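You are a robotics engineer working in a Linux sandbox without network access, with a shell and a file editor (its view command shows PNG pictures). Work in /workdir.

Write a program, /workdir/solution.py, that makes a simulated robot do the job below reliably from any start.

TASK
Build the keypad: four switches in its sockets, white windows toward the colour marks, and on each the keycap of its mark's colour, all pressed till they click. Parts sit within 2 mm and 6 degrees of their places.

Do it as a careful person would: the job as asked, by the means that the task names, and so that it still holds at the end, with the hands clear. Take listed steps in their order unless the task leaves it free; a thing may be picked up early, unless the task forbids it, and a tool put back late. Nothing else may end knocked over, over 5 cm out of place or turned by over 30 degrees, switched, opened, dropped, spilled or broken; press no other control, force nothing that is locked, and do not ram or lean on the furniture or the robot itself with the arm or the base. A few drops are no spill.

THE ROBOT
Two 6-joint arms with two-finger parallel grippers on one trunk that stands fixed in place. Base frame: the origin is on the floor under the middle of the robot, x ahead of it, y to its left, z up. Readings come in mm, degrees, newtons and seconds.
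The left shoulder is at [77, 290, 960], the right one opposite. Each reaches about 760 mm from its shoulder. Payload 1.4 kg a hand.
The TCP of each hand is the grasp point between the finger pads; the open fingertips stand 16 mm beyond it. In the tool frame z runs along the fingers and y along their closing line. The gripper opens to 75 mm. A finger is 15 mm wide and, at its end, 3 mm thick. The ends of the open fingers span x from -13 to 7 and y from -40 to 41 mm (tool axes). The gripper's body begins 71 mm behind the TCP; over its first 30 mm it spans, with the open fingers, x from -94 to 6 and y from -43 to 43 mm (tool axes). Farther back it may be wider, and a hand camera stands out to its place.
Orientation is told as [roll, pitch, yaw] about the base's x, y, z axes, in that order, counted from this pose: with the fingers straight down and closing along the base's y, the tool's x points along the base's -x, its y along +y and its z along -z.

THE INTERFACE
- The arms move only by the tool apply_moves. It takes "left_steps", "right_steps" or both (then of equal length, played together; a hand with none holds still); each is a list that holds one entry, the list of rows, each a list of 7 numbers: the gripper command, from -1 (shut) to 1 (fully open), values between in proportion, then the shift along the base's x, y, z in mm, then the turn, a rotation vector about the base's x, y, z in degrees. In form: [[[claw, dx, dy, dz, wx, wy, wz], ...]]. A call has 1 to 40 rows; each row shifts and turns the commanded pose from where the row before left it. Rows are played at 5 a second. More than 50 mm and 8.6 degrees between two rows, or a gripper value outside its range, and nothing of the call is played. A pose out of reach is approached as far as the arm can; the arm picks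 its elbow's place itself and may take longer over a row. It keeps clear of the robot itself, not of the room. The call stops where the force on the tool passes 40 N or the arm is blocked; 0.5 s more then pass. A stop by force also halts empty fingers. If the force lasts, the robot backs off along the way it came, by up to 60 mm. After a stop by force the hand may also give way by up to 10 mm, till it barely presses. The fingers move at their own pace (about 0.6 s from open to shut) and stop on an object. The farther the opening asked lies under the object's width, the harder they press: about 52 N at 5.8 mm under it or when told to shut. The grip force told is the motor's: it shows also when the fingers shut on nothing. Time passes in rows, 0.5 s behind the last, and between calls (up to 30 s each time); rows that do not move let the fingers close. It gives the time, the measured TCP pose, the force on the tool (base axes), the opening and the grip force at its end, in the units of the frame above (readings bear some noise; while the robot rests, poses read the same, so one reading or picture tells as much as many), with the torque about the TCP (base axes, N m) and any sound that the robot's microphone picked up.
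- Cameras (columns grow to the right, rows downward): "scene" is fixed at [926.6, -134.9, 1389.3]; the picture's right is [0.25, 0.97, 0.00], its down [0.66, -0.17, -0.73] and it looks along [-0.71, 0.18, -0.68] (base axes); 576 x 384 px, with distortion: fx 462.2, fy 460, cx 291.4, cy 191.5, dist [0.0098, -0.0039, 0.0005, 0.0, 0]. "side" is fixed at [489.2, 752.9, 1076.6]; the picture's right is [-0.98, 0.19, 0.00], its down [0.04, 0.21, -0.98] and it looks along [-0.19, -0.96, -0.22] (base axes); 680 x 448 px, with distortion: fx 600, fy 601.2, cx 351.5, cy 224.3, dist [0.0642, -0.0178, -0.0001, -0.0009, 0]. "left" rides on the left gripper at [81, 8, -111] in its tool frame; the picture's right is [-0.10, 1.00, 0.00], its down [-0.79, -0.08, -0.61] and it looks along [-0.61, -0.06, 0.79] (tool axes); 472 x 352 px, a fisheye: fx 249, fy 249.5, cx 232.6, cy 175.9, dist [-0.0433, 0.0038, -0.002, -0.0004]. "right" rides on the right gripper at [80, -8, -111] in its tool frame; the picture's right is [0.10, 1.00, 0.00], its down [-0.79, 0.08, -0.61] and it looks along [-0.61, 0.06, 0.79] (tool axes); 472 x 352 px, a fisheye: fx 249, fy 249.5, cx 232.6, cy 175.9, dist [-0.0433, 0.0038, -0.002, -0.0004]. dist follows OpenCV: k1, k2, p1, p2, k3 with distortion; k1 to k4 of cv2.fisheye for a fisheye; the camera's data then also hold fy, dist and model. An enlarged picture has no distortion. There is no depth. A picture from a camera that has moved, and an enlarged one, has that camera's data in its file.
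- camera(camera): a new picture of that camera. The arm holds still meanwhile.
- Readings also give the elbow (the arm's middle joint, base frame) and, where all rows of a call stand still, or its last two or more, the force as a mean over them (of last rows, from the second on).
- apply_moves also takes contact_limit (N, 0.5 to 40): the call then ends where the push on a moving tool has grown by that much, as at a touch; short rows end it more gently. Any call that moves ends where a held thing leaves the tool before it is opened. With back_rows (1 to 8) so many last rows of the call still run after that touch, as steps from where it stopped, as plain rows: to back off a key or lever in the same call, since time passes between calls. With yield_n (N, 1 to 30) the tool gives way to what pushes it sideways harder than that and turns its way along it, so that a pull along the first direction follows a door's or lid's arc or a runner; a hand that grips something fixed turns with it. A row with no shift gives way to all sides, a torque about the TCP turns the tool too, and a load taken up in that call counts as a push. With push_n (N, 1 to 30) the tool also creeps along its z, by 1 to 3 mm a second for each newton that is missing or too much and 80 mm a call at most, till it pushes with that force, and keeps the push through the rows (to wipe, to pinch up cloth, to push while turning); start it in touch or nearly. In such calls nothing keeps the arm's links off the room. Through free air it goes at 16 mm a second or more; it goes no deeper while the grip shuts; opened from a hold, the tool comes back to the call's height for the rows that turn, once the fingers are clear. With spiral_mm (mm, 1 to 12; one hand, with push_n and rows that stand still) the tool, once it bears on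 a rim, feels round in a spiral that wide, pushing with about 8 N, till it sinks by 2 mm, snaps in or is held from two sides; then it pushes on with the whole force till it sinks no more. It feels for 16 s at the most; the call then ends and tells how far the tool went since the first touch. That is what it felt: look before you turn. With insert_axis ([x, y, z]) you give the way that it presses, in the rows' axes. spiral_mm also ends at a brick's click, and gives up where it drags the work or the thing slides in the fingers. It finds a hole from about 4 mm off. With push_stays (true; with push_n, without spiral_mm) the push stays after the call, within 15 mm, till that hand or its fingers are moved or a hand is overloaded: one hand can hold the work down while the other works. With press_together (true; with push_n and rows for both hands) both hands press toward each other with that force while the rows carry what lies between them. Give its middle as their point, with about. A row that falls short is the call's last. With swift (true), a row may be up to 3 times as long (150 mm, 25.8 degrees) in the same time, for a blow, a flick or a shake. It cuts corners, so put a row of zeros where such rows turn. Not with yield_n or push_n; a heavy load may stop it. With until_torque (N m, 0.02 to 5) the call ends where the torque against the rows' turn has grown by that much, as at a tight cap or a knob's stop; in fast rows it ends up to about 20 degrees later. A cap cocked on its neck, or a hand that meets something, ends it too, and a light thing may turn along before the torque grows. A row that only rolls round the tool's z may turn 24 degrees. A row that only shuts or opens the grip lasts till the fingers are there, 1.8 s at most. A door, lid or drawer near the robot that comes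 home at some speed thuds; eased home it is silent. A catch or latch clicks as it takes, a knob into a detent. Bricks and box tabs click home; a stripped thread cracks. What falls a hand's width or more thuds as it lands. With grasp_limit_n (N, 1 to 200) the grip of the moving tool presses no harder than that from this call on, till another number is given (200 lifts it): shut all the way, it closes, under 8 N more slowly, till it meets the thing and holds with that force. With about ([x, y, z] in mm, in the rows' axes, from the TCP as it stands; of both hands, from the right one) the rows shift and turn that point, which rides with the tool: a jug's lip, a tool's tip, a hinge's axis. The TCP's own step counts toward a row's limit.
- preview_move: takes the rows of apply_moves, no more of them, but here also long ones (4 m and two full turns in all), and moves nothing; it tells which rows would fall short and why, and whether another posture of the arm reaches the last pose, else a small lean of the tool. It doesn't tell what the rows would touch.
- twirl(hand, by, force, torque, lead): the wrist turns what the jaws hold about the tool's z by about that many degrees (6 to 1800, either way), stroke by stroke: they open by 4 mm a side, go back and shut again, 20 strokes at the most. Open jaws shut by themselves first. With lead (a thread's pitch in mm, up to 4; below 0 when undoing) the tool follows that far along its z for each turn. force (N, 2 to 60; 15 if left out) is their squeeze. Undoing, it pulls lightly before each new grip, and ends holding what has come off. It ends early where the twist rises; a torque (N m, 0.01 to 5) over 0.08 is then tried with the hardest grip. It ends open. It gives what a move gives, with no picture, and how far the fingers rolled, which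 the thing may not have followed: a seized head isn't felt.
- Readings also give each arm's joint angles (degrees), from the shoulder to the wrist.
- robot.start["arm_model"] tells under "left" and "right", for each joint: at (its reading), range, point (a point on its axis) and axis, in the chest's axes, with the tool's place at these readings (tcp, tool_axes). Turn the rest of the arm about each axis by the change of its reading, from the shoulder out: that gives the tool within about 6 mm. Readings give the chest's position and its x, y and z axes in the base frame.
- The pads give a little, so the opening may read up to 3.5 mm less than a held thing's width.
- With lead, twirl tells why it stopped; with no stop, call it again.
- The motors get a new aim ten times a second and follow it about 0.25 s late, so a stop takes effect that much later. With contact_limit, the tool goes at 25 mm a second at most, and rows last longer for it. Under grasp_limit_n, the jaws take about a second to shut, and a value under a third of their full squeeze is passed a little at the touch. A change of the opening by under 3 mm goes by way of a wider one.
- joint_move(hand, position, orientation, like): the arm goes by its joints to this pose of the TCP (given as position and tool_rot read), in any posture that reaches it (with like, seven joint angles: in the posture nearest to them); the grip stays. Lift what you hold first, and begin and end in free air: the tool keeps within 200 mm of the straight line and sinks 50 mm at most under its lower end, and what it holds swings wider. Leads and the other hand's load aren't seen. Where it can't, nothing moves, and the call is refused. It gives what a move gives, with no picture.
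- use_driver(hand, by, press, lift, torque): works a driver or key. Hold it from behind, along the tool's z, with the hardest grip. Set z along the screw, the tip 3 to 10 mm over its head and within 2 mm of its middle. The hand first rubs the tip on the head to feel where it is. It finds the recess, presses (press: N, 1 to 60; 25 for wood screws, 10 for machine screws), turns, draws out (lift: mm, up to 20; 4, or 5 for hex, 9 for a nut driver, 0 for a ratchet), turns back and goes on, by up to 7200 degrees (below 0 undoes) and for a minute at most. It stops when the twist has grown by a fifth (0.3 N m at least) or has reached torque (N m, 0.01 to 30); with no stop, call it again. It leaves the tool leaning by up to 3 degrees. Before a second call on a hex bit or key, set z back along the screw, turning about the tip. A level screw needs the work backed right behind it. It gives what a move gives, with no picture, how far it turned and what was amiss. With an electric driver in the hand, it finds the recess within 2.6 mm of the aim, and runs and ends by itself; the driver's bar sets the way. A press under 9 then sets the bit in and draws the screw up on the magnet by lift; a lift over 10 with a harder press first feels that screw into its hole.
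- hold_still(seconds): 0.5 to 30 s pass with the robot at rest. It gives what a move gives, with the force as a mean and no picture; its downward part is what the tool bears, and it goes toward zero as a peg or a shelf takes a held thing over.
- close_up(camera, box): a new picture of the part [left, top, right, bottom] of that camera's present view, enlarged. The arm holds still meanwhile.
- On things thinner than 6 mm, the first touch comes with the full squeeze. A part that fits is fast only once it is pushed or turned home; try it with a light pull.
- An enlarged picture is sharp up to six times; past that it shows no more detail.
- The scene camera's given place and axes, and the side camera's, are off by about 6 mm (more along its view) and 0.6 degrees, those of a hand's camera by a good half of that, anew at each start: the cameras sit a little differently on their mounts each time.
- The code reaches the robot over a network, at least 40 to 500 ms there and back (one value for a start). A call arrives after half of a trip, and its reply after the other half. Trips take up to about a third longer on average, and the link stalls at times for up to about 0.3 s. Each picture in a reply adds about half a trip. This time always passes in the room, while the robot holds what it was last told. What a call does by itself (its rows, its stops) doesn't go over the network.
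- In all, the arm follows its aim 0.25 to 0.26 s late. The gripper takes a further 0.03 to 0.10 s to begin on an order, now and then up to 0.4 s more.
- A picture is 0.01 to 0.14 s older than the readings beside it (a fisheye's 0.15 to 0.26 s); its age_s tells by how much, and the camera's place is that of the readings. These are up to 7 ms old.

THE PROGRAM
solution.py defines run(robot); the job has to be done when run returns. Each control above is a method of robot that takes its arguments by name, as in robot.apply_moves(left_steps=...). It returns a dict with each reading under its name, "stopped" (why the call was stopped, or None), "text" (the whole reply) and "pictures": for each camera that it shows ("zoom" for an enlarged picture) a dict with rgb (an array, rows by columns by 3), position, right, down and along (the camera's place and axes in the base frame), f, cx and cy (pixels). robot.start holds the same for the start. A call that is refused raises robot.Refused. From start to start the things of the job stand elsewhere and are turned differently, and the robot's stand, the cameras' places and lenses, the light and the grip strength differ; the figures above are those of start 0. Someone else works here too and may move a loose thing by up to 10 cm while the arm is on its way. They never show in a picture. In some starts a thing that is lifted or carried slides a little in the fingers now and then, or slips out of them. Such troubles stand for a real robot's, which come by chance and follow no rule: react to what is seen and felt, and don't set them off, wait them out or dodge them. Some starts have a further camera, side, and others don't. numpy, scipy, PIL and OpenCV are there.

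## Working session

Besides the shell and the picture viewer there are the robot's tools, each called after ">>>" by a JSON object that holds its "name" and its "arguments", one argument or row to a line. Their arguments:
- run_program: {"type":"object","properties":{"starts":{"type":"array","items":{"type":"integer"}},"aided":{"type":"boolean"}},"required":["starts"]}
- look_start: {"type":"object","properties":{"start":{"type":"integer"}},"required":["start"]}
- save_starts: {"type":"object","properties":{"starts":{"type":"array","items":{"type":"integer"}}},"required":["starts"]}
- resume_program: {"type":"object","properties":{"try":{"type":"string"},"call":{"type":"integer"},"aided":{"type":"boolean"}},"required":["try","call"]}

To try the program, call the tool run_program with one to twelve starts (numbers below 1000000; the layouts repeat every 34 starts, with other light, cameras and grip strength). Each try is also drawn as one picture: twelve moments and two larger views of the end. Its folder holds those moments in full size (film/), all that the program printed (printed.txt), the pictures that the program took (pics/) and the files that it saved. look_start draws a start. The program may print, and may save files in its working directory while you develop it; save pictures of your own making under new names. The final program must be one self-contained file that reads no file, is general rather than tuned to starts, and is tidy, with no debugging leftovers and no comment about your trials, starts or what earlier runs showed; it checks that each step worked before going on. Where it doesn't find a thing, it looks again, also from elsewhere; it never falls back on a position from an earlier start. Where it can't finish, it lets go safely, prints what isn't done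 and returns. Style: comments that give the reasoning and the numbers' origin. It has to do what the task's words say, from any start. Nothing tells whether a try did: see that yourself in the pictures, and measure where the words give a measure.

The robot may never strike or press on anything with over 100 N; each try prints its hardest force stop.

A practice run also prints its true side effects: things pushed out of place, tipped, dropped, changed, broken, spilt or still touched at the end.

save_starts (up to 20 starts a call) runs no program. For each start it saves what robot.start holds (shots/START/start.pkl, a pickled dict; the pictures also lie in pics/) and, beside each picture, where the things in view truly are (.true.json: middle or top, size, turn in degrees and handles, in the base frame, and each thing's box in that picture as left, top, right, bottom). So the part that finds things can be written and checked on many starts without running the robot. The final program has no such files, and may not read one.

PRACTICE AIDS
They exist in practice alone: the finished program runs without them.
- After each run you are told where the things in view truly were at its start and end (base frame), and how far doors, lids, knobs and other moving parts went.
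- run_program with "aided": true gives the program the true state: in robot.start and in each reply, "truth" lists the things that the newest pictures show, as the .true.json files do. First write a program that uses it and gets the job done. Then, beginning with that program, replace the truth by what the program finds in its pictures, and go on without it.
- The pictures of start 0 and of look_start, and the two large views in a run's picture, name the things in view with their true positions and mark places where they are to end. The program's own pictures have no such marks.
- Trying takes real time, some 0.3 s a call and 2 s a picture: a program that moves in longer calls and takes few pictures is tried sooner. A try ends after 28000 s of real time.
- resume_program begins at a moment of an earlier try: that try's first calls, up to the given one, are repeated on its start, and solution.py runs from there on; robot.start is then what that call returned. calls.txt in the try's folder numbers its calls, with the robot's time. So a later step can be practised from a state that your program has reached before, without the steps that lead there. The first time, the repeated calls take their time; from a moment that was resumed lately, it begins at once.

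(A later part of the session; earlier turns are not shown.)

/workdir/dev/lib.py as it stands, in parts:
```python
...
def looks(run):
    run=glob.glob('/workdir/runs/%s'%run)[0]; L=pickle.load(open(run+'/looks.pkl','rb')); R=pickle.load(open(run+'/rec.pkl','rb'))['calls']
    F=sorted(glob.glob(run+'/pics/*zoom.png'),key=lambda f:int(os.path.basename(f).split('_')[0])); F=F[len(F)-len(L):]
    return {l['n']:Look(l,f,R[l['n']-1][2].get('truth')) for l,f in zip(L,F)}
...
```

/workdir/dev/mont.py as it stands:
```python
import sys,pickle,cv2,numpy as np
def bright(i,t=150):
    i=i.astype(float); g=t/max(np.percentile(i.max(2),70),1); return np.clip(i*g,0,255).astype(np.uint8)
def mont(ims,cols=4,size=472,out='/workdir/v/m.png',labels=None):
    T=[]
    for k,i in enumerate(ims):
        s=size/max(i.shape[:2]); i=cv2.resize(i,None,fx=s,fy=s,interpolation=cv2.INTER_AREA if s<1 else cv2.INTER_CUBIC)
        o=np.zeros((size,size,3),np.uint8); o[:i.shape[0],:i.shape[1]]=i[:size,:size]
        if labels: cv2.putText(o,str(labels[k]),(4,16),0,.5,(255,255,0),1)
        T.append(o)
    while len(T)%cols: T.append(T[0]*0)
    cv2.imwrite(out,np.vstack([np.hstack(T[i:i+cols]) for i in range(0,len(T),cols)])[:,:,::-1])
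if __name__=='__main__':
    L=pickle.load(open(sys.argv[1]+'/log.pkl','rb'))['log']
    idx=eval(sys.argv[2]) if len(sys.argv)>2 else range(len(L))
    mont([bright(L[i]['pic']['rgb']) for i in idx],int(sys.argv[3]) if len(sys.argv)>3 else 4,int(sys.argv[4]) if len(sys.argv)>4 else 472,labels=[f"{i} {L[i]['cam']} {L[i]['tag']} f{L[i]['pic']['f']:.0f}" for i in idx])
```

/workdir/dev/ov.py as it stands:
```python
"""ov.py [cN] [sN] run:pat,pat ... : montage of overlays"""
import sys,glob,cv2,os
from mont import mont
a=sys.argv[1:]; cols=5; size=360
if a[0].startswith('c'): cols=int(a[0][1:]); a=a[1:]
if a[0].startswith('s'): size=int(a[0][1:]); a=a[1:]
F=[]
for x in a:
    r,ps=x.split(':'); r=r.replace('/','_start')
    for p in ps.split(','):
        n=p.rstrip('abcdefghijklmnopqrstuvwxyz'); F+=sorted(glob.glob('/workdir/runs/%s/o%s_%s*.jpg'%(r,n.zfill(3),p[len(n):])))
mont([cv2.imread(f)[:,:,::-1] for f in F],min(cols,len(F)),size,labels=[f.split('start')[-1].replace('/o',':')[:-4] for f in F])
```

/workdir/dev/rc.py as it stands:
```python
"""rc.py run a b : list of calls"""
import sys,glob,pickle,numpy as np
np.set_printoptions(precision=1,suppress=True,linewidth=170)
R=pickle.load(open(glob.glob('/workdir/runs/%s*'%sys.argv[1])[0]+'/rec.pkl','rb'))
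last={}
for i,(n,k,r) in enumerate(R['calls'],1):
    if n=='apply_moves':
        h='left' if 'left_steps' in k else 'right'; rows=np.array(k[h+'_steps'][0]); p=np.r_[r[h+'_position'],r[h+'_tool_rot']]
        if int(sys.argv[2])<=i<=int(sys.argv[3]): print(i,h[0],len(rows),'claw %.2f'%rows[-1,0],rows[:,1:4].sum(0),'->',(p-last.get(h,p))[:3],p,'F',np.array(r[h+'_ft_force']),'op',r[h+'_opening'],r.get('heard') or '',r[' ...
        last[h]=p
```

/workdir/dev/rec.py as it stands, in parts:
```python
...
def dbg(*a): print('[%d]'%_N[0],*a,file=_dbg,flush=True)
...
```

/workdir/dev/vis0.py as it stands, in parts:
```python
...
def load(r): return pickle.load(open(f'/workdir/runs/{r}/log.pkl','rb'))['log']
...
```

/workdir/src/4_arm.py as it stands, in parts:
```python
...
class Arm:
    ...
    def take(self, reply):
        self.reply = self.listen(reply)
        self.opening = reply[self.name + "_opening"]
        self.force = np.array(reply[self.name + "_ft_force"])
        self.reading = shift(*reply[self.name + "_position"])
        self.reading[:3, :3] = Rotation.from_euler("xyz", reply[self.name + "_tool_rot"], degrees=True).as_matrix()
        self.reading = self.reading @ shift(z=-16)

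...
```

>>> {"name": "run_program", "arguments": {
  "starts": [52,61,62,63,64,65,66,67],
  "aided": true
}}

```text
start 52: the program ran to its end; ended at 852 s after 526 calls; force stops 0; side effects: none; picture: runs/026_start52/film.png
truly, at the start (base frame, mm): keypad case middle [370.0, 79.0, 759.0], turned -158.0 degrees; key switch middle [569.0, 62.0, 759.0], turned 65.0 degrees; key switch middle [381.0, -58.0, 759.0], turned 39.0 degrees; key switch middle [438.0, -94.0, 759.0], turned 9.0 degrees; key switch middle [473.0, 61.0, 759.0], turned -62.0 degrees; green keycap middle [581.0, -24.0, 755.0], turned -10.0 degrees; red keycap middle [520.0, 13.0, 755.0], turned 72.0 degrees; blue keycap middle [624.0, -16.0, 755.0], turned 50.0 degrees; yellow keycap middle [342.0, -50.0, 755.0], turned 164.0 degrees; parts tray middle [345.0, -162.0, 758.0], turned 180.0 degrees; switch holder middle [395.0, -3.0, 754.0], turned 180.0 degrees; heat key middle [366.0, -237.0, 770.0], slid to -0.0 (shut 0.0, open 2.0); antistatic brush middle [476.0, -148.0, 758.0], turned -172.0 degrees; screen warmer middle [450.0, -313.0, 761.0], turned 180.0 degrees; red circuit board middle [580.0, -165.0, 753.0], turned 180.0 degrees
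truly, at the end (base frame, mm): keypad case middle [369.0, 79.0, 759.0], turned -158.0 degrees; key switch middle [398.0, 83.0, 769.0], turned -158.0 degrees; key switch middle [345.0, 62.0, 769.0], turned -158.0 degrees; key switch middle [363.0, 69.0, 769.0], turned -157.0 degrees; key switch middle [380.0, 76.0, 769.0], turned -158.0 degrees; green keycap middle [398.0, 83.0, 779.0], turned 22.0 degrees; red keycap middle [380.0, 76.0, 779.0], turned 112.0 degrees; blue keycap middle [363.0, 69.0, 779.0], turned 111.0 degrees; yellow keycap middle [345.0, 62.0, 779.0], turned -68.0 degrees; heat key middle [366.0, -237.0, 770.0], slid to -0.0 (shut 0.0, open 2.0); screen warmer middle [450.0, -313.0, 761.0], turned 180.0 degrees; parts tray middle [345.0, -162.0, 758.0], turned 180.0 degrees; screen cloth middle [368.0, -498.0, 753.0], its own corners [[446.0, -425.0, 752.0], [300.0, -421.0, 754.0], [291.0, -567.0, 753.0], [438.0, -571.0, 753.0]], 100% lying open; antistatic brush middle [476.0, -148.0, 758.0], turned -172.0 degrees; red circuit board middle [580.0, -165.0, 753.0], turned 180.0 degrees; switch holder middle [395.0, -3.0, 754.0], turned 180.0 degrees
truly, parts that move: heat key slides from 0 (shut) to 2 (open) mm: -0 at the start, -0 to -0 on the way, -0 at the end; top pedestal drawer slides from 0 (shut) to 455 (open) mm: 0 at the start, 0 to 0 on the way, 0 at the end; test key slides from 0 (shut) to 2 (open) mm: -0 at the start, -0 to -0 on the way, -0 at the end
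Setback: the switch has shifted in the fingers too far to be seated
Setback: the switch has shifted in the fingers too far to be seated
All four switches and keycaps are home.

start 61: the program ran to its end; ended at 891 s after 454 calls; force stops 0; side effects: none; picture: runs/026_start61/film.png
truly, at the start (base frame, mm): keypad case middle [428.0, -18.0, 759.0], turned -48.0 degrees; key switch middle [487.0, 87.0, 759.0], turned 140.0 degrees; key switch middle [454.0, -106.0, 759.0], turned 54.0 degrees; key switch middle [394.0, -68.0, 759.0], turned -58.0 degrees; key switch middle [340.0, 43.0, 759.0], turned 141.0 degrees; green keycap middle [348.0, 184.0, 755.0], turned -123.0 degrees; red keycap middle [378.0, 97.0, 755.0], turned -72.0 degrees; blue keycap middle [460.0, 123.0, 755.0], turned -108.0 degrees; yellow keycap middle [561.0, -17.0, 755.0], turned 157.0 degrees; switch holder middle [465.0, 34.0, 754.0], turned -45.0 degrees; antistatic brush middle [510.0, 194.0, 758.0], turned -37.0 degrees; red circuit board middle [449.0, 279.0, 753.0], turned -45.0 degrees; parts tray middle [613.0, 111.0, 758.0], turned -45.0 degrees; heat key middle [651.0, 179.0, 770.0], slid to -0.0 (shut 0.0, open 2.0); screen warmer middle [645.0, 292.0, 761.0], turned -45.0 degrees
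truly, at the end (base frame, mm): keypad case middle [429.0, -17.0, 759.0], turned -48.0 degrees; key switch middle [415.0, 9.0, 769.0], turned -48.0 degrees; key switch middle [440.0, -20.0, 769.0], turned -48.0 degrees; key switch middle [453.0, -34.0, 769.0], turned -48.0 degrees; key switch middle [427.0, -5.0, 769.0], turned -47.0 degrees; green keycap middle [415.0, 9.0, 779.0], turned 133.0 degrees; red keycap middle [427.0, -5.0, 779.0], turned -47.0 degrees; blue keycap middle [440.0, -20.0, 779.0], turned -48.0 degrees; yellow keycap middle [453.0, -34.0, 779.0], turned 132.0 degrees; red circuit board middle [449.0, 279.0, 753.0], turned -45.0 degrees; test key middle [503.0, 469.0, 768.0], slid to -0.0 (shut 0.0, open 2.0); tweezer leg middle [205.0, 542.0, 755.0], turned to -0.0 degrees (shut 0.0, open 4.0); pair of tweezers middle [198.0, 554.0, 755.0], turned -89.0 degrees; antistatic brush middle [510.0, 194.0, 758.0], turned -37.0 degrees; battery tester middle [503.0, 503.0, 759.0], turned -45.0 degrees; inner frame middle [238.0, 601.0, 757.0], turned -78.0 degrees
truly, parts that move: heat key slides from 0 (shut) to 2 (open) mm: -0 at the start, -0 to -0 on the way, -0 at the end; test key slides from 0 (shut) to 2 (open) mm: -0 at the start, -0 to -0 on the way, -0 at the end; top pedestal drawer slides from 0 (shut) to 455 (open) mm: 0 at the start, 0 to 0 on the way, 0 at the end; tweezer leg turns from 0 (shut) to 4 (open) degrees: -0 at the start, -0 to -0 on the way, -0 at the end
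All four switches and keycaps are home.

start 62: the program ran to its end; ended at 981 s after 563 calls; force stops 0; side effects: none; picture: runs/026_start62/film.png
truly, at the start (base frame, mm): keypad case middle [417.0, -30.0, 759.0], turned -61.0 degrees; key switch middle [518.0, 105.0, 759.0], turned 140.0 degrees; key switch middle [574.0, 54.0, 759.0], turned -105.0 degrees; key switch middle [551.0, 24.0, 759.0], turned -173.0 degrees; key switch middle [327.0, 53.0, 759.0], turned -123.0 degrees; green keycap middle [322.0, 134.0, 755.0], turned 69.0 degrees; red keycap middle [481.0, -158.0, 755.0], turned -59.0 degrees; blue keycap middle [439.0, 82.0, 755.0], turned -62.0 degrees; yellow keycap middle [630.0, -12.0, 755.0], turned 92.0 degrees; switch holder middle [501.0, -1.0, 754.0], turned -45.0 degrees; red circuit board middle [484.0, 244.0, 753.0], turned -45.0 degrees; antistatic brush middle [546.0, 159.0, 758.0], turned -37.0 degrees; parts tray middle [648.0, 76.0, 758.0], turned -45.0 degrees; heat key middle [687.0, 144.0, 770.0], slid to -0.0 (shut 0.0, open 2.0); screen warmer middle [680.0, 257.0, 761.0], turned -45.0 degrees; test key middle [538.0, 434.0, 768.0], slid to -0.0 (shut 0.0, open 2.0)
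truly, at the end (base frame, mm): keypad case middle [418.0, -29.0, 759.0], turned -61.0 degrees; key switch middle [410.0, 0.0, 769.0], turned -61.0 degrees; key switch middle [428.0, -34.0, 769.0], turned -61.0 degrees; key switch middle [438.0, -50.0, 769.0], turned -61.0 degrees; key switch middle [419.0, -17.0, 769.0], turned -61.0 degrees; green keycap middle [410.0, 0.0, 779.0], turned 119.0 degrees; red keycap middle [419.0, -17.0, 779.0], turned -62.0 degrees; blue keycap middle [428.0, -34.0, 779.0], turned -152.0 degrees; yellow keycap middle [438.0, -50.0, 779.0], turned -153.0 degrees; tweezer leg middle [240.0, 507.0, 755.0], turned to -0.0 degrees (shut 0.0, open 4.0); pair of tweezers middle [234.0, 519.0, 755.0], turned -89.0 degrees; red circuit board middle [484.0, 244.0, 753.0], turned -45.0 degrees; inner frame middle [273.0, 566.0, 757.0], turned -78.0 degrees; test key middle [538.0, 434.0, 768.0], slid to -0.0 (shut 0.0, open 2.0); swivel cap middle [233.0, 586.0, 758.0], turned to -0.0 degrees (shut 0.0, open 360.0); battery tester middle [539.0, 468.0, 759.0], turned -45.0 degrees
truly, parts that move: heat key slides from 0 (shut) to 2 (open) mm: -0 at the start, -0 to -0 on the way, -0 at the end; test key slides from 0 (shut) to 2 (open) mm: -0 at the start, -0 to -0 on the way, -0 at the end; top pedestal drawer slides from 0 (shut) to 455 (open) mm: 0 at the start, 0 to 0 on the way, 0 at the end; tweezer leg turns from 0 (shut) to 4 (open) degrees: -0 at the start, -0 to -0 on the way, -0 at the end; swivel cap turns from 0 (shut) to 360 (open) degrees: -0 at the start, -0 to -0 on the way, -0 at the end
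Setback: no part that is wanted lies within reach
Setback: no part that is wanted lies within reach
Setback: the red keycap is not where it was
Setback: no part that is wanted lies within reach
All four switches and keycaps are home.

start 63: the program ran to its end; ended at 790 s after 492 calls; force stops 0; side effects: none; picture: runs/026_start63/film.png
truly, at the start (base frame, mm): keypad case middle [482.0, 88.0, 759.0], turned -160.0 degrees; key switch middle [352.0, -73.0, 759.0], turned -12.0 degrees; key switch middle [499.0, -23.0, 759.0], turned 59.0 degrees; key switch middle [336.0, 122.0, 759.0], turned 109.0 degrees; key switch middle [395.0, -91.0, 759.0], turned -55.0 degrees; green keycap middle [383.0, 60.0, 755.0], turned 83.0 degrees; red keycap middle [295.0, 101.0, 755.0], turned 138.0 degrees; blue keycap middle [335.0, 38.0, 755.0], turned 2.0 degrees; yellow keycap middle [568.0, 64.0, 755.0], turned -84.0 degrees; parts tray middle [345.0, -162.0, 758.0], turned 180.0 degrees; switch holder middle [395.0, -3.0, 754.0], turned -180.0 degrees; heat key middle [366.0, -237.0, 770.0], slid to -0.0 (shut 0.0, open 2.0); antistatic brush middle [476.0, -148.0, 758.0], turned -172.0 degrees; screen warmer middle [450.0, -313.0, 761.0], turned -180.0 degrees; red circuit board middle [580.0, -165.0, 753.0], turned -180.0 degrees
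truly, at the end (base frame, mm): keypad case middle [482.0, 88.0, 759.0], turned -160.0 degrees; key switch middle [493.0, 84.0, 769.0], turned -160.0 degrees; key switch middle [511.0, 91.0, 769.0], turned -160.0 degrees; key switch middle [458.0, 71.0, 769.0], turned -160.0 degrees; key switch middle [476.0, 78.0, 769.0], turned -160.0 degrees; green keycap middle [511.0, 91.0, 779.0], turned 111.0 degrees; red keycap middle [493.0, 84.0, 779.0], turned -70.0 degrees; blue keycap middle [476.0, 78.0, 779.0], turned 109.0 degrees; yellow keycap middle [458.0, 71.0, 779.0], turned -70.0 degrees; heat key middle [366.0, -237.0, 770.0], slid to -0.0 (shut 0.0, open 2.0); screen warmer middle [450.0, -313.0, 761.0], turned -180.0 degrees; parts tray middle [345.0, -162.0, 758.0], turned 180.0 degrees; screen cloth middle [368.0, -498.0, 753.0], its own corners [[446.0, -425.0, 752.0], [301.0, -420.0, 754.0], [291.0, -567.0, 753.0], [439.0, -571.0, 753.0]], 100% lying open; antistatic brush middle [476.0, -148.0, 758.0], turned -172.0 degrees; red circuit board middle [580.0, -165.0, 753.0], turned -180.0 degrees; switch holder middle [395.0, -3.0, 754.0], turned -180.0 degrees
truly, parts that move: heat key slides from 0 (shut) to 2 (open) mm: -0 at the start, -0 to -0 on the way, -0 at the end; top pedestal drawer slides from 0 (shut) to 455 (open) mm: 0 at the start, 0 to 0 on the way, 0 at the end
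Setback: the switch has shifted in the fingers too far to be seated
All four switches and keycaps are home.

start 64: the program ran to its end; ended at 866 s after 486 calls; force stops 0; side effects: none; picture: runs/026_start64/film.png
truly, at the start (base frame, mm): keypad case middle [425.0, 122.0, 759.0], turned -164.0 degrees; key switch middle [473.0, -120.0, 759.0], turned 124.0 degrees; key switch middle [597.0, -13.0, 759.0], turned -126.0 degrees; key switch middle [375.0, -32.0, 759.0], turned 125.0 degrees; key switch middle [455.0, -92.0, 759.0], turned -41.0 degrees; green keycap middle [541.0, 90.0, 755.0], turned 83.0 degrees; red keycap middle [557.0, -146.0, 755.0], turned 118.0 degrees; blue keycap middle [532.0, -179.0, 755.0], turned -170.0 degrees; yellow keycap middle [496.0, -61.0, 755.0], turned 147.0 degrees; red circuit board middle [520.0, 209.0, 753.0], turned -45.0 degrees; switch holder middle [536.0, -37.0, 754.0], turned -45.0 degrees; antistatic brush middle [581.0, 123.0, 758.0], turned -37.0 degrees; pair of tweezers middle [269.0, 483.0, 755.0], turned -89.0 degrees; tweezer leg middle [275.0, 471.0, 755.0], turned to -0.0 degrees (shut 0.0, open 4.0); parts tray middle [684.0, 40.0, 758.0], turned -45.0 degrees; heat key middle [722.0, 108.0, 770.0], slid to -0.0 (shut 0.0, open 2.0)
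truly, at the end (base frame, mm): keypad case middle [425.0, 122.0, 759.0], turned -163.0 degrees; key switch middle [418.0, 113.0, 769.0], turned -163.0 degrees; key switch middle [455.0, 124.0, 769.0], turned -163.0 degrees; key switch middle [400.0, 107.0, 769.0], turned -163.0 degrees; key switch middle [436.0, 118.0, 769.0], turned -163.0 degrees; green keycap middle [455.0, 124.0, 779.0], turned 107.0 degrees; red keycap middle [436.0, 118.0, 779.0], turned 107.0 degrees; blue keycap middle [418.0, 113.0, 779.0], turned -164.0 degrees; yellow keycap middle [400.0, 107.0, 779.0], turned 107.0 degrees; tweezer leg middle [275.0, 471.0, 755.0], turned to -0.0 degrees (shut 0.0, open 4.0); pair of tweezers middle [269.0, 483.0, 755.0], turned -89.0 degrees; inner frame middle [308.0, 530.0, 757.0], turned -78.0 degrees; swivel cap middle [269.0, 550.0, 758.0], turned to -0.0 degrees (shut 0.0, open 360.0); red circuit board middle [520.0, 209.0, 753.0], turned -45.0 degrees; red screwdriver middle [285.0, 607.0, 757.0], turned -106.0 degrees; flex contact pad middle [228.0, 615.0, 783.0], turned to 1.5 degrees (shut 0.0, open 50.0)
truly, parts that move: tweezer leg turns from 0 (shut) to 4 (open) degrees: -0 at the start, -0 to -0 on the way, -0 at the end; heat key slides from 0 (shut) to 2 (open) mm: -0 at the start, -0 to -0 on the way, -0 at the end; top pedestal drawer slides from 0 (shut) to 455 (open) mm: 0 at the start, 0 to 0 on the way, 0 at the end; swivel cap turns from 0 (shut) to 360 (open) degrees: -0 at the start, -0 to -0 on the way, -0 at the end; flex contact pad turns from 0 (shut) to 50 (open) degrees: 1.5 at the start, 1.5 to 1.5 on the way, 1.5 at the end
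All four switches and keycaps are home.

start 65: the program ran to its end; ended at 881 s after 532 calls; force stops 0; side effects: none; picture: runs/026_start65/film.png
truly, at the start (base frame, mm): keypad case middle [408.0, -11.0, 759.0], turned -41.0 degrees; key switch middle [394.0, 119.0, 759.0], turned 25.0 degrees; key switch middle [308.0, 105.0, 759.0], turned 140.0 degrees; key switch middle [320.0, 171.0, 759.0], turned -59.0 degrees; key switch middle [491.0, 90.0, 759.0], turned 111.0 degrees; green keycap middle [333.0, 29.0, 755.0], turned 52.0 degrees; red keycap middle [471.0, -92.0, 755.0], turned 173.0 degrees; blue keycap middle [568.0, -12.0, 755.0], turned -66.0 degrees; yellow keycap middle [446.0, 135.0, 755.0], turned 103.0 degrees; red circuit board middle [449.0, 279.0, 753.0], turned -45.0 degrees; switch holder middle [465.0, 34.0, 754.0], turned -45.0 degrees; antistatic brush middle [510.0, 194.0, 758.0], turned -37.0 degrees; parts tray middle [613.0, 111.0, 758.0], turned -45.0 degrees; test key middle [503.0, 469.0, 768.0], slid to -0.0 (shut 0.0, open 2.0); heat key middle [651.0, 179.0, 770.0], slid to -0.0 (shut 0.0, open 2.0); tweezer leg middle [205.0, 542.0, 755.0], turned to -0.0 degrees (shut 0.0, open 4.0)
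truly, at the end (base frame, mm): keypad case middle [408.0, -10.0, 759.0], turned -41.0 degrees; key switch middle [406.0, 2.0, 769.0], turned -42.0 degrees; key switch middle [434.0, -23.0, 769.0], turned -41.0 degrees; key switch middle [391.0, 14.0, 769.0], turned -41.0 degrees; key switch middle [420.0, -11.0, 769.0], turned -41.0 degrees; green keycap middle [391.0, 14.0, 779.0], turned 140.0 degrees; red keycap middle [406.0, 2.0, 779.0], turned 138.0 degrees; blue keycap middle [420.0, -11.0, 779.0], turned -132.0 degrees; yellow keycap middle [434.0, -23.0, 779.0], turned 138.0 degrees; red circuit board middle [449.0, 279.0, 753.0], turned -45.0 degrees; tweezer leg middle [205.0, 542.0, 755.0], turned to -0.0 degrees (shut 0.0, open 4.0); pair of tweezers middle [198.0, 554.0, 755.0], turned -89.0 degrees; test key middle [503.0, 469.0, 768.0], slid to -0.0 (shut 0.0, open 2.0); antistatic brush middle [510.0, 194.0, 758.0], turned -37.0 degrees; battery tester middle [503.0, 503.0, 759.0], turned -45.0 degrees; inner frame middle [238.0, 601.0, 757.0], turned -78.0 degrees
truly, parts that move: test key slides from 0 (shut) to 2 (open) mm: -0 at the start, -0 to -0 on the way, -0 at the end; heat key slides from 0 (shut) to 2 (open) mm: -0 at the start, -0 to -0 on the way, -0 at the end; tweezer leg turns from 0 (shut) to 4 (open) degrees: -0 at the start, -0 to -0 on the way, -0 at the end; top pedestal drawer slides from 0 (shut) to 455 (open) mm: 0 at the start, 0 to 0 on the way, 0 at the end
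Setback: the switch is not where it was
Setback: the switch lies otherwise than it did
All four switches and keycaps are home.

start 66: the program ran to its end; ended at 778 s after 463 calls; force stops 0; side effects: none; picture: runs/026_start66/film.png
truly, at the start (base frame, mm): keypad case middle [444.0, -2.0, 759.0], turned -30.0 degrees; key switch middle [497.0, 134.0, 759.0], turned 55.0 degrees; key switch middle [401.0, 73.0, 759.0], turned 158.0 degrees; key switch middle [613.0, 19.0, 759.0], turned 135.0 degrees; key switch middle [387.0, 180.0, 759.0], turned 54.0 degrees; green keycap middle [423.0, 118.0, 755.0], turned -73.0 degrees; red keycap middle [543.0, 167.0, 755.0], turned 79.0 degrees; blue keycap middle [629.0, 58.0, 755.0], turned 147.0 degrees; yellow keycap middle [563.0, 113.0, 755.0], turned 61.0 degrees; red circuit board middle [520.0, 280.0, 753.0], turned -45.0 degrees; switch holder middle [536.0, 34.0, 754.0], turned -45.0 degrees; antistatic brush middle [581.0, 194.0, 758.0], turned -37.0 degrees; parts tray middle [684.0, 111.0, 758.0], turned -45.0 degrees; test key middle [573.0, 469.0, 768.0], slid to -0.0 (shut 0.0, open 2.0); tweezer leg middle [275.0, 542.0, 755.0], turned to -0.0 degrees (shut 0.0, open 4.0); pair of tweezers middle [269.0, 554.0, 755.0], turned -89.0 degrees
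truly, at the end (base frame, mm): keypad case middle [445.0, -1.0, 759.0], turned -28.0 degrees; key switch middle [423.0, 19.0, 769.0], turned -28.0 degrees; key switch middle [456.0, 1.0, 769.0], turned -28.0 degrees; key switch middle [473.0, -8.0, 769.0], turned -29.0 degrees; key switch middle [440.0, 10.0, 769.0], turned -28.0 degrees; green keycap middle [423.0, 19.0, 779.0], turned -29.0 degrees; red keycap middle [440.0, 10.0, 779.0], turned 62.0 degrees; blue keycap middle [456.0, 1.0, 779.0], turned 151.0 degrees; yellow keycap middle [473.0, -8.0, 779.0], turned 61.0 degrees; pair of tweezers middle [269.0, 554.0, 755.0], turned -89.0 degrees; tweezer leg middle [275.0, 542.0, 755.0], turned to -0.0 degrees (shut 0.0, open 4.0); red circuit board middle [520.0, 280.0, 753.0], turned -45.0 degrees; inner frame middle [308.0, 601.0, 757.0], turned -78.0 degrees; swivel cap middle [269.0, 621.0, 758.0], turned to -0.0 degrees (shut 0.0, open 360.0); test key middle [573.0, 469.0, 768.0], slid to -0.0 (shut 0.0, open 2.0); antistatic brush middle [581.0, 194.0, 758.0], turned -37.0 degrees
truly, parts that move: test key slides from 0 (shut) to 2 (open) mm: -0 at the start, -0 to -0 on the way, -0 at the end; tweezer leg turns from 0 (shut) to 4 (open) degrees: -0 at the start, -0 to -0 on the way, -0 at the end; heat key slides from 0 (shut) to 2 (open) mm: -0 at the start, -0 to -0 on the way, -0 at the end; top pedestal drawer slides from 0 (shut) to 455 (open) mm: 0 at the start, 0 to 0 on the way, 0 at the end; swivel cap turns from 0 (shut) to 360 (open) degrees: -0 at the start, -0 to -0 on the way, -0 at the end
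Setback: the switch has shifted in the fingers too far to be seated
All four switches and keycaps are home.

start 67: the program ran to its end; ended at 792 s after 476 calls; force stops 0; side effects: none; picture: runs/026_start67/film.png
truly, at the start (base frame, mm): keypad case middle [497.0, 51.0, 759.0], turned -45.0 degrees; key switch middle [465.0, 288.0, 759.0], turned -136.0 degrees; key switch middle [377.0, 151.0, 759.0], turned -113.0 degrees; key switch middle [584.0, 171.0, 759.0], turned 71.0 degrees; key switch middle [436.0, 122.0, 759.0], turned -93.0 degrees; green keycap middle [454.0, 10.0, 755.0], turned 146.0 degrees; red keycap middle [491.0, 207.0, 755.0], turned -138.0 degrees; blue keycap middle [563.0, -10.0, 755.0], turned -75.0 degrees; yellow keycap middle [415.0, 169.0, 755.0], turned -91.0 degrees; red circuit board middle [520.0, 350.0, 753.0], turned -45.0 degrees; switch holder middle [536.0, 105.0, 754.0], turned -45.0 degrees; antistatic brush middle [581.0, 264.0, 758.0], turned -37.0 degrees; parts tray middle [684.0, 182.0, 758.0], turned -45.0 degrees; heat key middle [722.0, 250.0, 770.0], slid to -0.0 (shut 0.0, open 2.0); pair of tweezers middle [269.0, 625.0, 755.0], turned -89.0 degrees; tweezer leg middle [275.0, 613.0, 755.0], turned to -0.0 degrees (shut 0.0, open 4.0)
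truly, at the end (base frame, mm): keypad case middle [497.0, 51.0, 759.0], turned -45.0 degrees; key switch middle [509.0, 49.0, 769.0], turned -45.0 degrees; key switch middle [482.0, 76.0, 769.0], turned -45.0 degrees; key switch middle [523.0, 36.0, 769.0], turned -45.0 degrees; key switch middle [496.0, 63.0, 769.0], turned -45.0 degrees; green keycap middle [482.0, 76.0, 779.0], turned -136.0 degrees; red keycap middle [496.0, 63.0, 779.0], turned -135.0 degrees; blue keycap middle [509.0, 49.0, 779.0], turned -45.0 degrees; yellow keycap middle [523.0, 36.0, 779.0], turned -45.0 degrees; red circuit board middle [520.0, 350.0, 753.0], turned -45.0 degrees; pair of tweezers middle [269.0, 625.0, 755.0], turned -89.0 degrees; tweezer leg middle [275.0, 613.0, 755.0], turned to -0.0 degrees (shut 0.0, open 4.0); antistatic brush middle [581.0, 264.0, 758.0], turned -37.0 degrees; switch holder middle [536.0, 105.0, 754.0], turned -45.0 degrees; test key middle [573.0, 540.0, 768.0], slid to -0.0 (shut 0.0, open 2.0); inner frame middle [308.0, 672.0, 757.0], turned -78.0 degrees
truly, parts that move: heat key slides from 0 (shut) to 2 (open) mm: -0 at the start, -0 to -0 on the way, -0 at the end; tweezer leg turns from 0 (shut) to 4 (open) degrees: -0 at the start, -0 to -0 on the way, -0 at the end; test key slides from 0 (shut) to 2 (open) mm: -0 at the start, -0 to -0 on the way, -0 at the end; top pedestal drawer slides from 0 (shut) to 455 (open) mm: 0 at the start, 0 to 0 on the way, 0 at the end
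All four switches and keycaps are home.
```

```bash
cd /workdir/runs; grep -E 'SETBACK|STEP|EXAMINE|identify (red|yellow)' 026_start62/dbg.txt | grep -v False | cut -c1-120 | awk -F'[][]' '$2>250 || /identify/' | head -50; for s in 52 63 66; do echo == $s; grep -v identify 026_start$s/dbg.txt | grep -B9 -A1 'SETBACK' | cut -c1-120 | head -24; done
```

```text
[49] identify red keycap 490.0 224.0 (493 223 761.8 h-8 t97) 0.59 merit 0.79
[50] identify red keycap 460.0 256.0 (457 259 762.3 h-58 t100) 0.81 merit 1.30
[60] identify yellow keycap 628.0 -4.0 (633 -5 750.3 h2 t0) 1.00 merit 1.71
[169] identify red keycap 486.0 224.0 (488 228 753.5 h46 t0) 0.60 merit 0.72
[170] identify red keycap 458.0 258.0 (454 259 765.5 h-59 t100) 0.82 merit 1.31
[180] identify yellow keycap 628.0 -4.0 (632 -4 753.6 h2 t0) 1.00 merit 1.70
[187] identify red keycap 486.0 222.0 (490 223 765.0 h-11 t96) 0.61 merit 0.76
[188] identify red keycap 458.0 256.0 (454 258 765.0 h-58 t100) 0.82 merit 1.30
[204] identify yellow keycap 622.0 -8.0 (628 -4 753.0 h3 t0) 1.00 merit 1.80
[271] STEP green keycap (320 137 750.1 h69 t1) left pitch 14>15 key3 (408 4 778.5 h120 t0) cost 2.7 t419
[307] STEP yellow keycap (628 -4 753.3 h3 t0) right pitch 45>45 key0 (436 -46 778.2 h119 t0) cost 8.9 t489
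[348] STEP blue keycap (438 86 750.7 h29 t0) left pitch 20>20 key1 (427 -28 777.8 h-61 t0) cost 9.3 t550
[390] STEP red keycap (454 258 764.6 h-58 t100) left pitch 45>-15 table (420 160 758.6 h-150 t40) cost 11.0 t689
[394] identify red keycap 454.2 258.1 (459 256 751.4 h46 t0) 0.58 merit 0.81
[394] SETBACK the red keycap is not where it was 0.42
[399] identify red keycap 486.0 224.0 (483 230 759.8 h48 t103) 0.59 merit 0.70
[400] identify red keycap 456.0 256.0 (464 251 753.7 h-133 t175) 0.77 merit 0.96
[401] identify red keycap 484.0 264.0 (485 270 760.4 h31 t102) 0.59 merit 0.91
[408] identify red keycap 486.0 224.0 (487 227 753.1 h46 t0) 0.61 merit 0.71
[409] identify red keycap 456.0 256.0 (453 258 764.6 h-58 t100) 0.83 merit 1.33
[409] SETBACK no part that is wanted lies within reach 0.55
[414] identify red keycap 486.0 226.0 (488 227 764.3 h6 t95) 0.59 merit 0.67
[415] identify red keycap 456.0 258.0 (463 253 754.6 h-133 t176) 0.67 merit 0.87
[417] identify red keycap 486.0 266.0 (485 271 759.1 h31 t102) 0.61 merit 0.94
[423] identify red keycap 486.0 224.0 (489 223 761.8 h1 t98) 0.71 merit 0.86
[424] identify red keycap 456.0 256.0 (458 259 744.7 h46 t0) 0.66 merit 1.06
[426] identify red keycap 486.0 264.0 (486 268 757.9 h24 t104) 0.60 merit 0.94
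[432] identify red keycap 456.0 260.0 (461 261 760.9 h-17 t103) 0.70 merit 1.14
[433] identify red keycap 504.0 248.0 (501 246 751.8 h45 t0) 0.61 merit 0.61
[434] identify red keycap 484.0 266.0 (481 269 756.5 h-135 t179) 0.72 merit 0.82
[439] identify red keycap 485.7 268.2 (490 264 765.1 h-6 t97) 0.64 merit 0.67
[444] identify red keycap 728.0 158.0 (733 163 754.5 h45 t0) 0.68 merit 1.01
[447] identify red keycap 486.0 222.0 (491 220 766.4 h-37 t96) 0.71 merit 0.93
[448] identify red keycap 508.0 244.0 (502 242 759.3 h46 t1) 0.68 merit 0.66
[449] identify red keycap 492.0 256.0 (486 258 756.5 h-164 t95) 0.86 merit 0.82
[457] identify red keycap 491.2 220.2 (491 223 764.0 h8 t92) 0.66 merit 0.69
[464] identify red keycap 474.0 -152.0 (481 -152 750.1 h32 t0) 1.00 merit 1.76
[464] STEP red keycap (481 -152 750.1 h32 t0) right pitch 10>10 key2 (417 -13 778.0 h29 t1) cost 1.6 t826
== 52
[237]  part 0.95 0.7 -0.3 1.9 -0.3 -0.1 0.1 | miss 0.9 -1.2 -23.6
[237] STEP switch (502 59 759.9 h-135 t0) left pitch 0>0 key3 (392 81 767.9 h21 t0) cost 0.0 t397
[241]  part 0.96 1.5 -1.2 0.4 -0.1 -0.1 0.0 | miss 2.1 -1.9 -28.5
[243]  part 0.98 -0.2 0.2 -0.3 0.0 0.2 -0.0 | miss -0.5 -0.3 -15.1
[245]  part 0.92 -0.6 -1.2 -0.1 0.0 -0.1 -0.1 | miss -0.6 -0.3 0.4
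[246]  grip 14.6
[248]  held 0.90 -0.7 -0.0 2.1 -3.3 0.3 -0.0 | at  F-1
[251] case left 0.81 0.5 0.9 0.9 -0.1 0.4 0.1
[251]  held 0.89 -0.0 -0.0 0.1 -0.1 0.1 -0.2 | at -1.4 -1.8 26.5 -0.4 -0.5 -0.2 F1
[251] SETBACK the switch has shifted in the fingers too far to be seated 0.89
[252]  grip 14.6
[255]  held 0.94 -0.0 -0.0 0.0 -0.1 -0.2 0.0 | at  F-0
[266]  part 0.97 0.4 -0.3 1.3 -0.2 0.1 0.4 | miss 0.7 0.5 -20.2
[266] STEP switch (480 60 757.8 h-135 t0) left pitch 15>15 key3 (392 82 766.7 h21 t0) cost 1.1 t447
[270]  part 0.98 0.9 1.2 -0.7 0.0 -0.0 0.3 | miss 0.8 1.8 -30.9
[272]  part 0.94 -0.0 0.1 -0.4 0.1 -0.3 -0.0 | miss -0.1 -0.2 -15.2
[274]  part 0.87 0.2 0.0 0.6 -0.1 -0.1 0.0 | miss 0.7 -0.9 0.7
[275]  grip 14.4
[277]  held 0.80 0.6 -0.0 2.6 -5.4 -1.6 1.6 | at  F-1
[277] SETBACK the switch has shifted in the fingers too far to be seated 0.80
[278]  grip 14.4
== 63
[209]  held 0.90 -0.5 0.1 0.5 4.0 -0.1 -1.3 | at  F-1
[212]  held 0.75 0.1 0.0 -0.0 -0.0 -0.0 -0.0 | at 0.6 0.3 31.8 0.3 -0.4 -0.1 F2
[223]  part 0.86 0.3 1.5 0.3 0.2 -0.4 -0.1 | miss 0.5 0.5 -21.7
[223] STEP switch (420 41 757.4 h-135 t0) left pitch 10>10 key3 (505 92 767.5 h20 t0) cost 0.4 t345
[229]  part 0.98 -1.5 -0.9 0.7 -0.5 0.5 -0.4 | miss -0.7 -0.4 -28.7
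[231]  part 0.96 0.3 1.0 -0.1 -0.1 -0.1 0.3 | miss -0.7 1.1 -14.5
[233]  part 0.90 -0.2 0.1 0.4 0.2 -0.1 -0.3 | miss -0.0 0.6 0.6
[234]  grip 14.5
[236]  held 0.90 0.2 -0.0 1.6 -2.9 0.2 0.9 | at  F-1
[236] SETBACK the switch has shifted in the fingers too far to be seated 0.90
[237]  grip 14.5
== 66
[127] HEARD snap
[128]  push F3 drift 0.4 steps 3
[128] SEATED switch Fmax 6
[128] STEP switch (403 81 755.5 h-21 t0) right pitch 15>15 key1 (459 6 771.2 h151 t1) cost 3.8 t72
[135]  part 0.97 -0.5 -1.2 6.7 0.3 -0.0 -0.5 | miss -0.4 -2.8 -24.1
[137]  part 0.96 1.3 -1.3 0.2 -0.1 -0.3 -0.1 | miss 2.0 -0.4 -13.4
[139]  part 0.93 0.4 -0.3 -0.2 -0.0 0.0 -0.0 | miss 1.1 -0.6 0.0
[140]  grip 14.3
[142]  held 0.90 1.1 0.0 2.8 3.4 -0.0 -1.3 | at  F-1
[142] SETBACK the switch has shifted in the fingers too far to be seated 0.90
[143]  grip 14.3
```

```bash
cd /workdir/dev; python3 rc.py 026_start52 244 247; python3 rc.py 026_start52 273 276;  python3 rc.py 026_start63 232 235; python3 rc.py 026_start66 138 141; python3 ov.py c4 s330 026/62:50,409id,394id,400 026/52:245,248 026/66:139,142held
```

```text
244 l 9 claw -0.32 [ -0.3  -0.2 -15.2] -> [ -0.5  -1.2 -15.6] [ 508.9   54.3  775.2    1.3   -0.6 -136.1] F [0.  0.3 2.6] op 25.4  
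246 l 6 claw -1.00 [0. 0. 0.] -> [ 0.2  0.1 -0.5] [ 509.1   54.4  774.7    1.6   -0.7 -135.8] F [-0.4  0.3  1.5] op 14.6  
247 l 7 claw -1.00 [ 0.  0. 30.] -> [ 0.3  1.  28.5] [ 509.4   55.4  803.2    1.5   -0.8 -135.8] F [-1.2 -0.1 -0.9] op 14.6  
273 l 9 claw -0.32 [ -0.1  -0.2 -15.3] -> [ -0.5   0.7 -15.5] [ 487.7   59.4  775.7    1.4  -15.6 -135.7] F [1.2 0.  1.1] op 25.7  
275 l 6 claw -1.00 [0. 0. 0.] -> [ 0.7 -0.7 -0.6] [ 488.4   58.7  775.1    1.7  -15.5 -135.8] F [ 0.7 -0.4  0.6] op 14.4  
276 l 7 claw -1.00 [ 0.  0. 30.] -> [-1.4  0.6 28.8] [ 487.    59.3  803.9    1.6  -15.5 -135.8] F [ 2.9 -0.5 -0.8] op 14.4  
232 l 8 claw -0.32 [ -0.5   0.6 -14.7] -> [ -0.9   0.5 -14.9] [ 424.3   28.6  780.1    3.8   -9.  -135.3] F [0.4 0.7 2. ] op 26.0  
234 l 6 claw -1.00 [0. 0. 0.] -> [-0.1  0.  -0.8] [ 424.2   28.6  779.3    3.9   -9.2 -135.2] F [-1.2  0.9  0.5] op 14.5  
235 l 7 claw -1.00 [ 0.  0. 30.] -> [ 0.  -0.5 28.2] [ 424.2   28.1  807.5    3.8   -9.2 -135.2] F [ 1.5 -0.3 -1.4] op 14.5  
138 r 8 claw -0.32 [  1.   -0.3 -13.4] -> [  1.2  -0.1 -13.6] [402.8  69.9 776.8   2.  -15.7 157.2] F [-3.  -1.8  1.2] op 25.5  
140 r 6 claw -1.00 [0. 0. 0.] -> [ 0.5  0.8 -0.1] [403.3  70.7 776.7   1.9 -15.4 157.3] F [-2.9 -3.3  0.2] op 14.3  
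141 r 7 claw -1.00 [ 0.  0. 30.] -> [-0.6  0.  29.5] [402.7  70.7 806.2   2.1 -15.4 157.2] F [-1.8 -0.9 -1.4] op 14.3  
```

View /workdir/v/m.png

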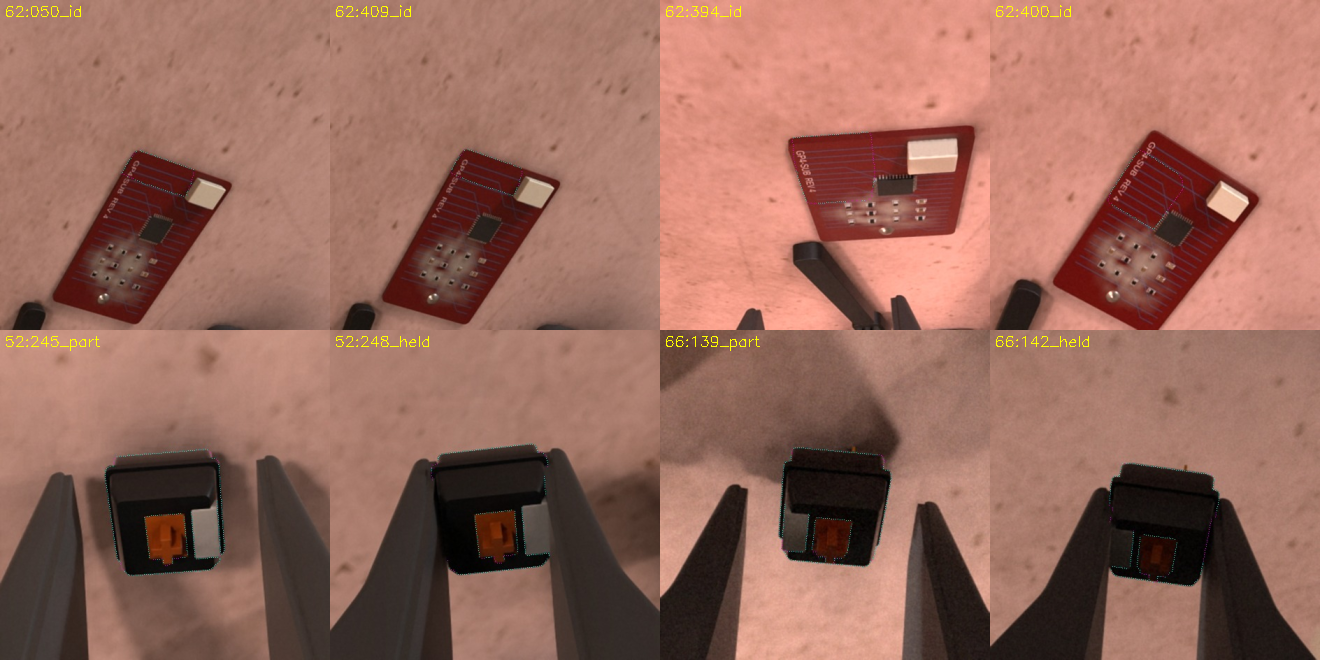

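```bash
cd /workdir/dev; cat > t.py <<'E'
from lib import *
import re
rows=[]
for run in sorted(glob.glob('/workdir/runs/02[3-6]_*')):
    T=open(run+'/dbg.txt').read().splitlines(); R=pickle.load(open(run+'/rec.pkl','rb'))['calls']; st=None
    for i,l in enumerate(T):
        if 'STEP' in l: st=l
        if ' grip' in l and ' part' in T[i-1] and ' held' in T[i+1] and 'STEP switch' in st and re.search(r'STEP switch \([^)]* t[0-3]\)',st):
            n0=int(T[i-1][1:T[i-1].index(']')]); n1=int(T[i+1][1:T[i+1].index(']')]); h='left' if ' left ' in st else 'right'
            v=np.array(T[i+1].split('|')[0].split()[3:],float); miss=np.array(T[i-1].split('miss')[1].split(),float)
            a,b=R[n0-2][2],R[n1-2][2]; at=np.array(b[h+'_position'])
            t=[x for x in R[n1-1][2]['truth'] if x['name']=='key switch' and x['centre'][2]>775]
            if not t: continue
            yaw=np.radians(a[h+'_tool_rot'][2]); my=-np.sin(yaw)*miss[0]+np.cos(yaw)*miss[1]
            rows.append((run[-11:],n1,v[2],t[0]['centre'][2]-759-(b[h+'_position'][2]-a[h+'_position'][2]),v[3],t[0].get('tilt',0),miss[2],my,R[n0][2][h+'_position'][2]-a[h+'_position'][2],float(l.split()[-1]),float(re.search(r'pitch (\S+)>',st)[1])))
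A=np.array([r[2:] for r in rows]); print(len(A)); print('cols: dz_seen dz_true roll tilt miss_z miss_y sink open pitch')
print(np.corrcoef(np.c_[A,abs(A[:,2]),abs(A[:,5])].T)[:2]); print(np.percentile(A[:,:2],[1,10,50,90,99],axis=0).T)
for r in rows:
    if r[2]>1.3 or r[3]>1.7: print(r[0],r[1],np.array(r[2:]))
E
python3 t.py
```

```text
173
cols: dz_seen dz_true roll tilt miss_z miss_y sink open pitch
[[ 1.    0.63 -0.    0.16  0.1   0.07 -0.14  0.31  0.2   0.17  0.04]
 [ 0.63  1.   -0.08  0.11 -0.01  0.07 -0.63  0.29  0.01  0.16 -0.  ]]
[[-0.83 -0.5   0.1   0.98  2.46]
 [-1.88 -0.7   0.    1.48  2.86]]
023_start15 296 [ 2.4   3.3  -3.5   4.   -0.2   0.89 -0.7  14.6  31.  ]
023_start17 128 [ 0.6   1.9  -2.    3.   -0.9   0.01 -1.7  14.6  40.  ]
023_start17 164 [-0.5   2.1   1.7   1.   -0.7  -0.31 -2.3  14.6  45.  ]
023_start22 288 [ 0.9   1.9  -3.8   5.    0.3   0.76 -0.4  14.4  30.  ]
023_start26 107 [ 1.2   2.2   4.6   5.    0.8  -0.37 -0.8  14.6   0.  ]
/023_start8 182 [ 1.8   2.2  -3.1   4.    0.7   0.79 -0.1  14.6  30.  ]
024_start40 91 [ 1.4   2.1   3.2   4.   -0.1   0.58 -0.9  14.4  15.  ]
024_start47 222 [ 1.    1.7   2.4   3.   -1.   -1.48 -0.4  14.4  36.  ]
024_start48 231 [ 1.6   2.4   1.7   2.    1.   -0.23 -1.   14.4  15.  ]
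025_start52 234 [ 1.8   1.3   1.1   1.    0.5   0.05  0.1  14.4  20.  ]
026_start52 189 [ 0.2   2.1   2.    3.   -1.    0.27 -1.7  14.4  -0.  ]
026_start52 248 [ 2.1  3.  -3.3  4.   0.4 -0.2 -0.5 14.6  0. ]
026_start52 277 [ 2.6   2.8  -5.4   6.    0.7   1.13 -0.6  14.4  15.  ]
026_start63 236 [ 1.6   1.6  -2.9   4.    0.6  -0.43 -0.8  14.5  10.  ]
026_start64 182 [ 2.    1.4   2.    3.   -0.7  -0.57  0.1  14.5  -0.  ]
026_start64 208 [ 1.9   2.   -3.    3.    0.3   1.31 -0.2  14.6  -0.  ]
026_start66 142 [ 2.8   2.6   3.4   4.    0.    0.13 -0.1  14.3  15.  ]
026_start67 122 [ 1.7   2.1  -0.8   1.    0.4  -0.58 -0.7  14.4  10.  ]
```

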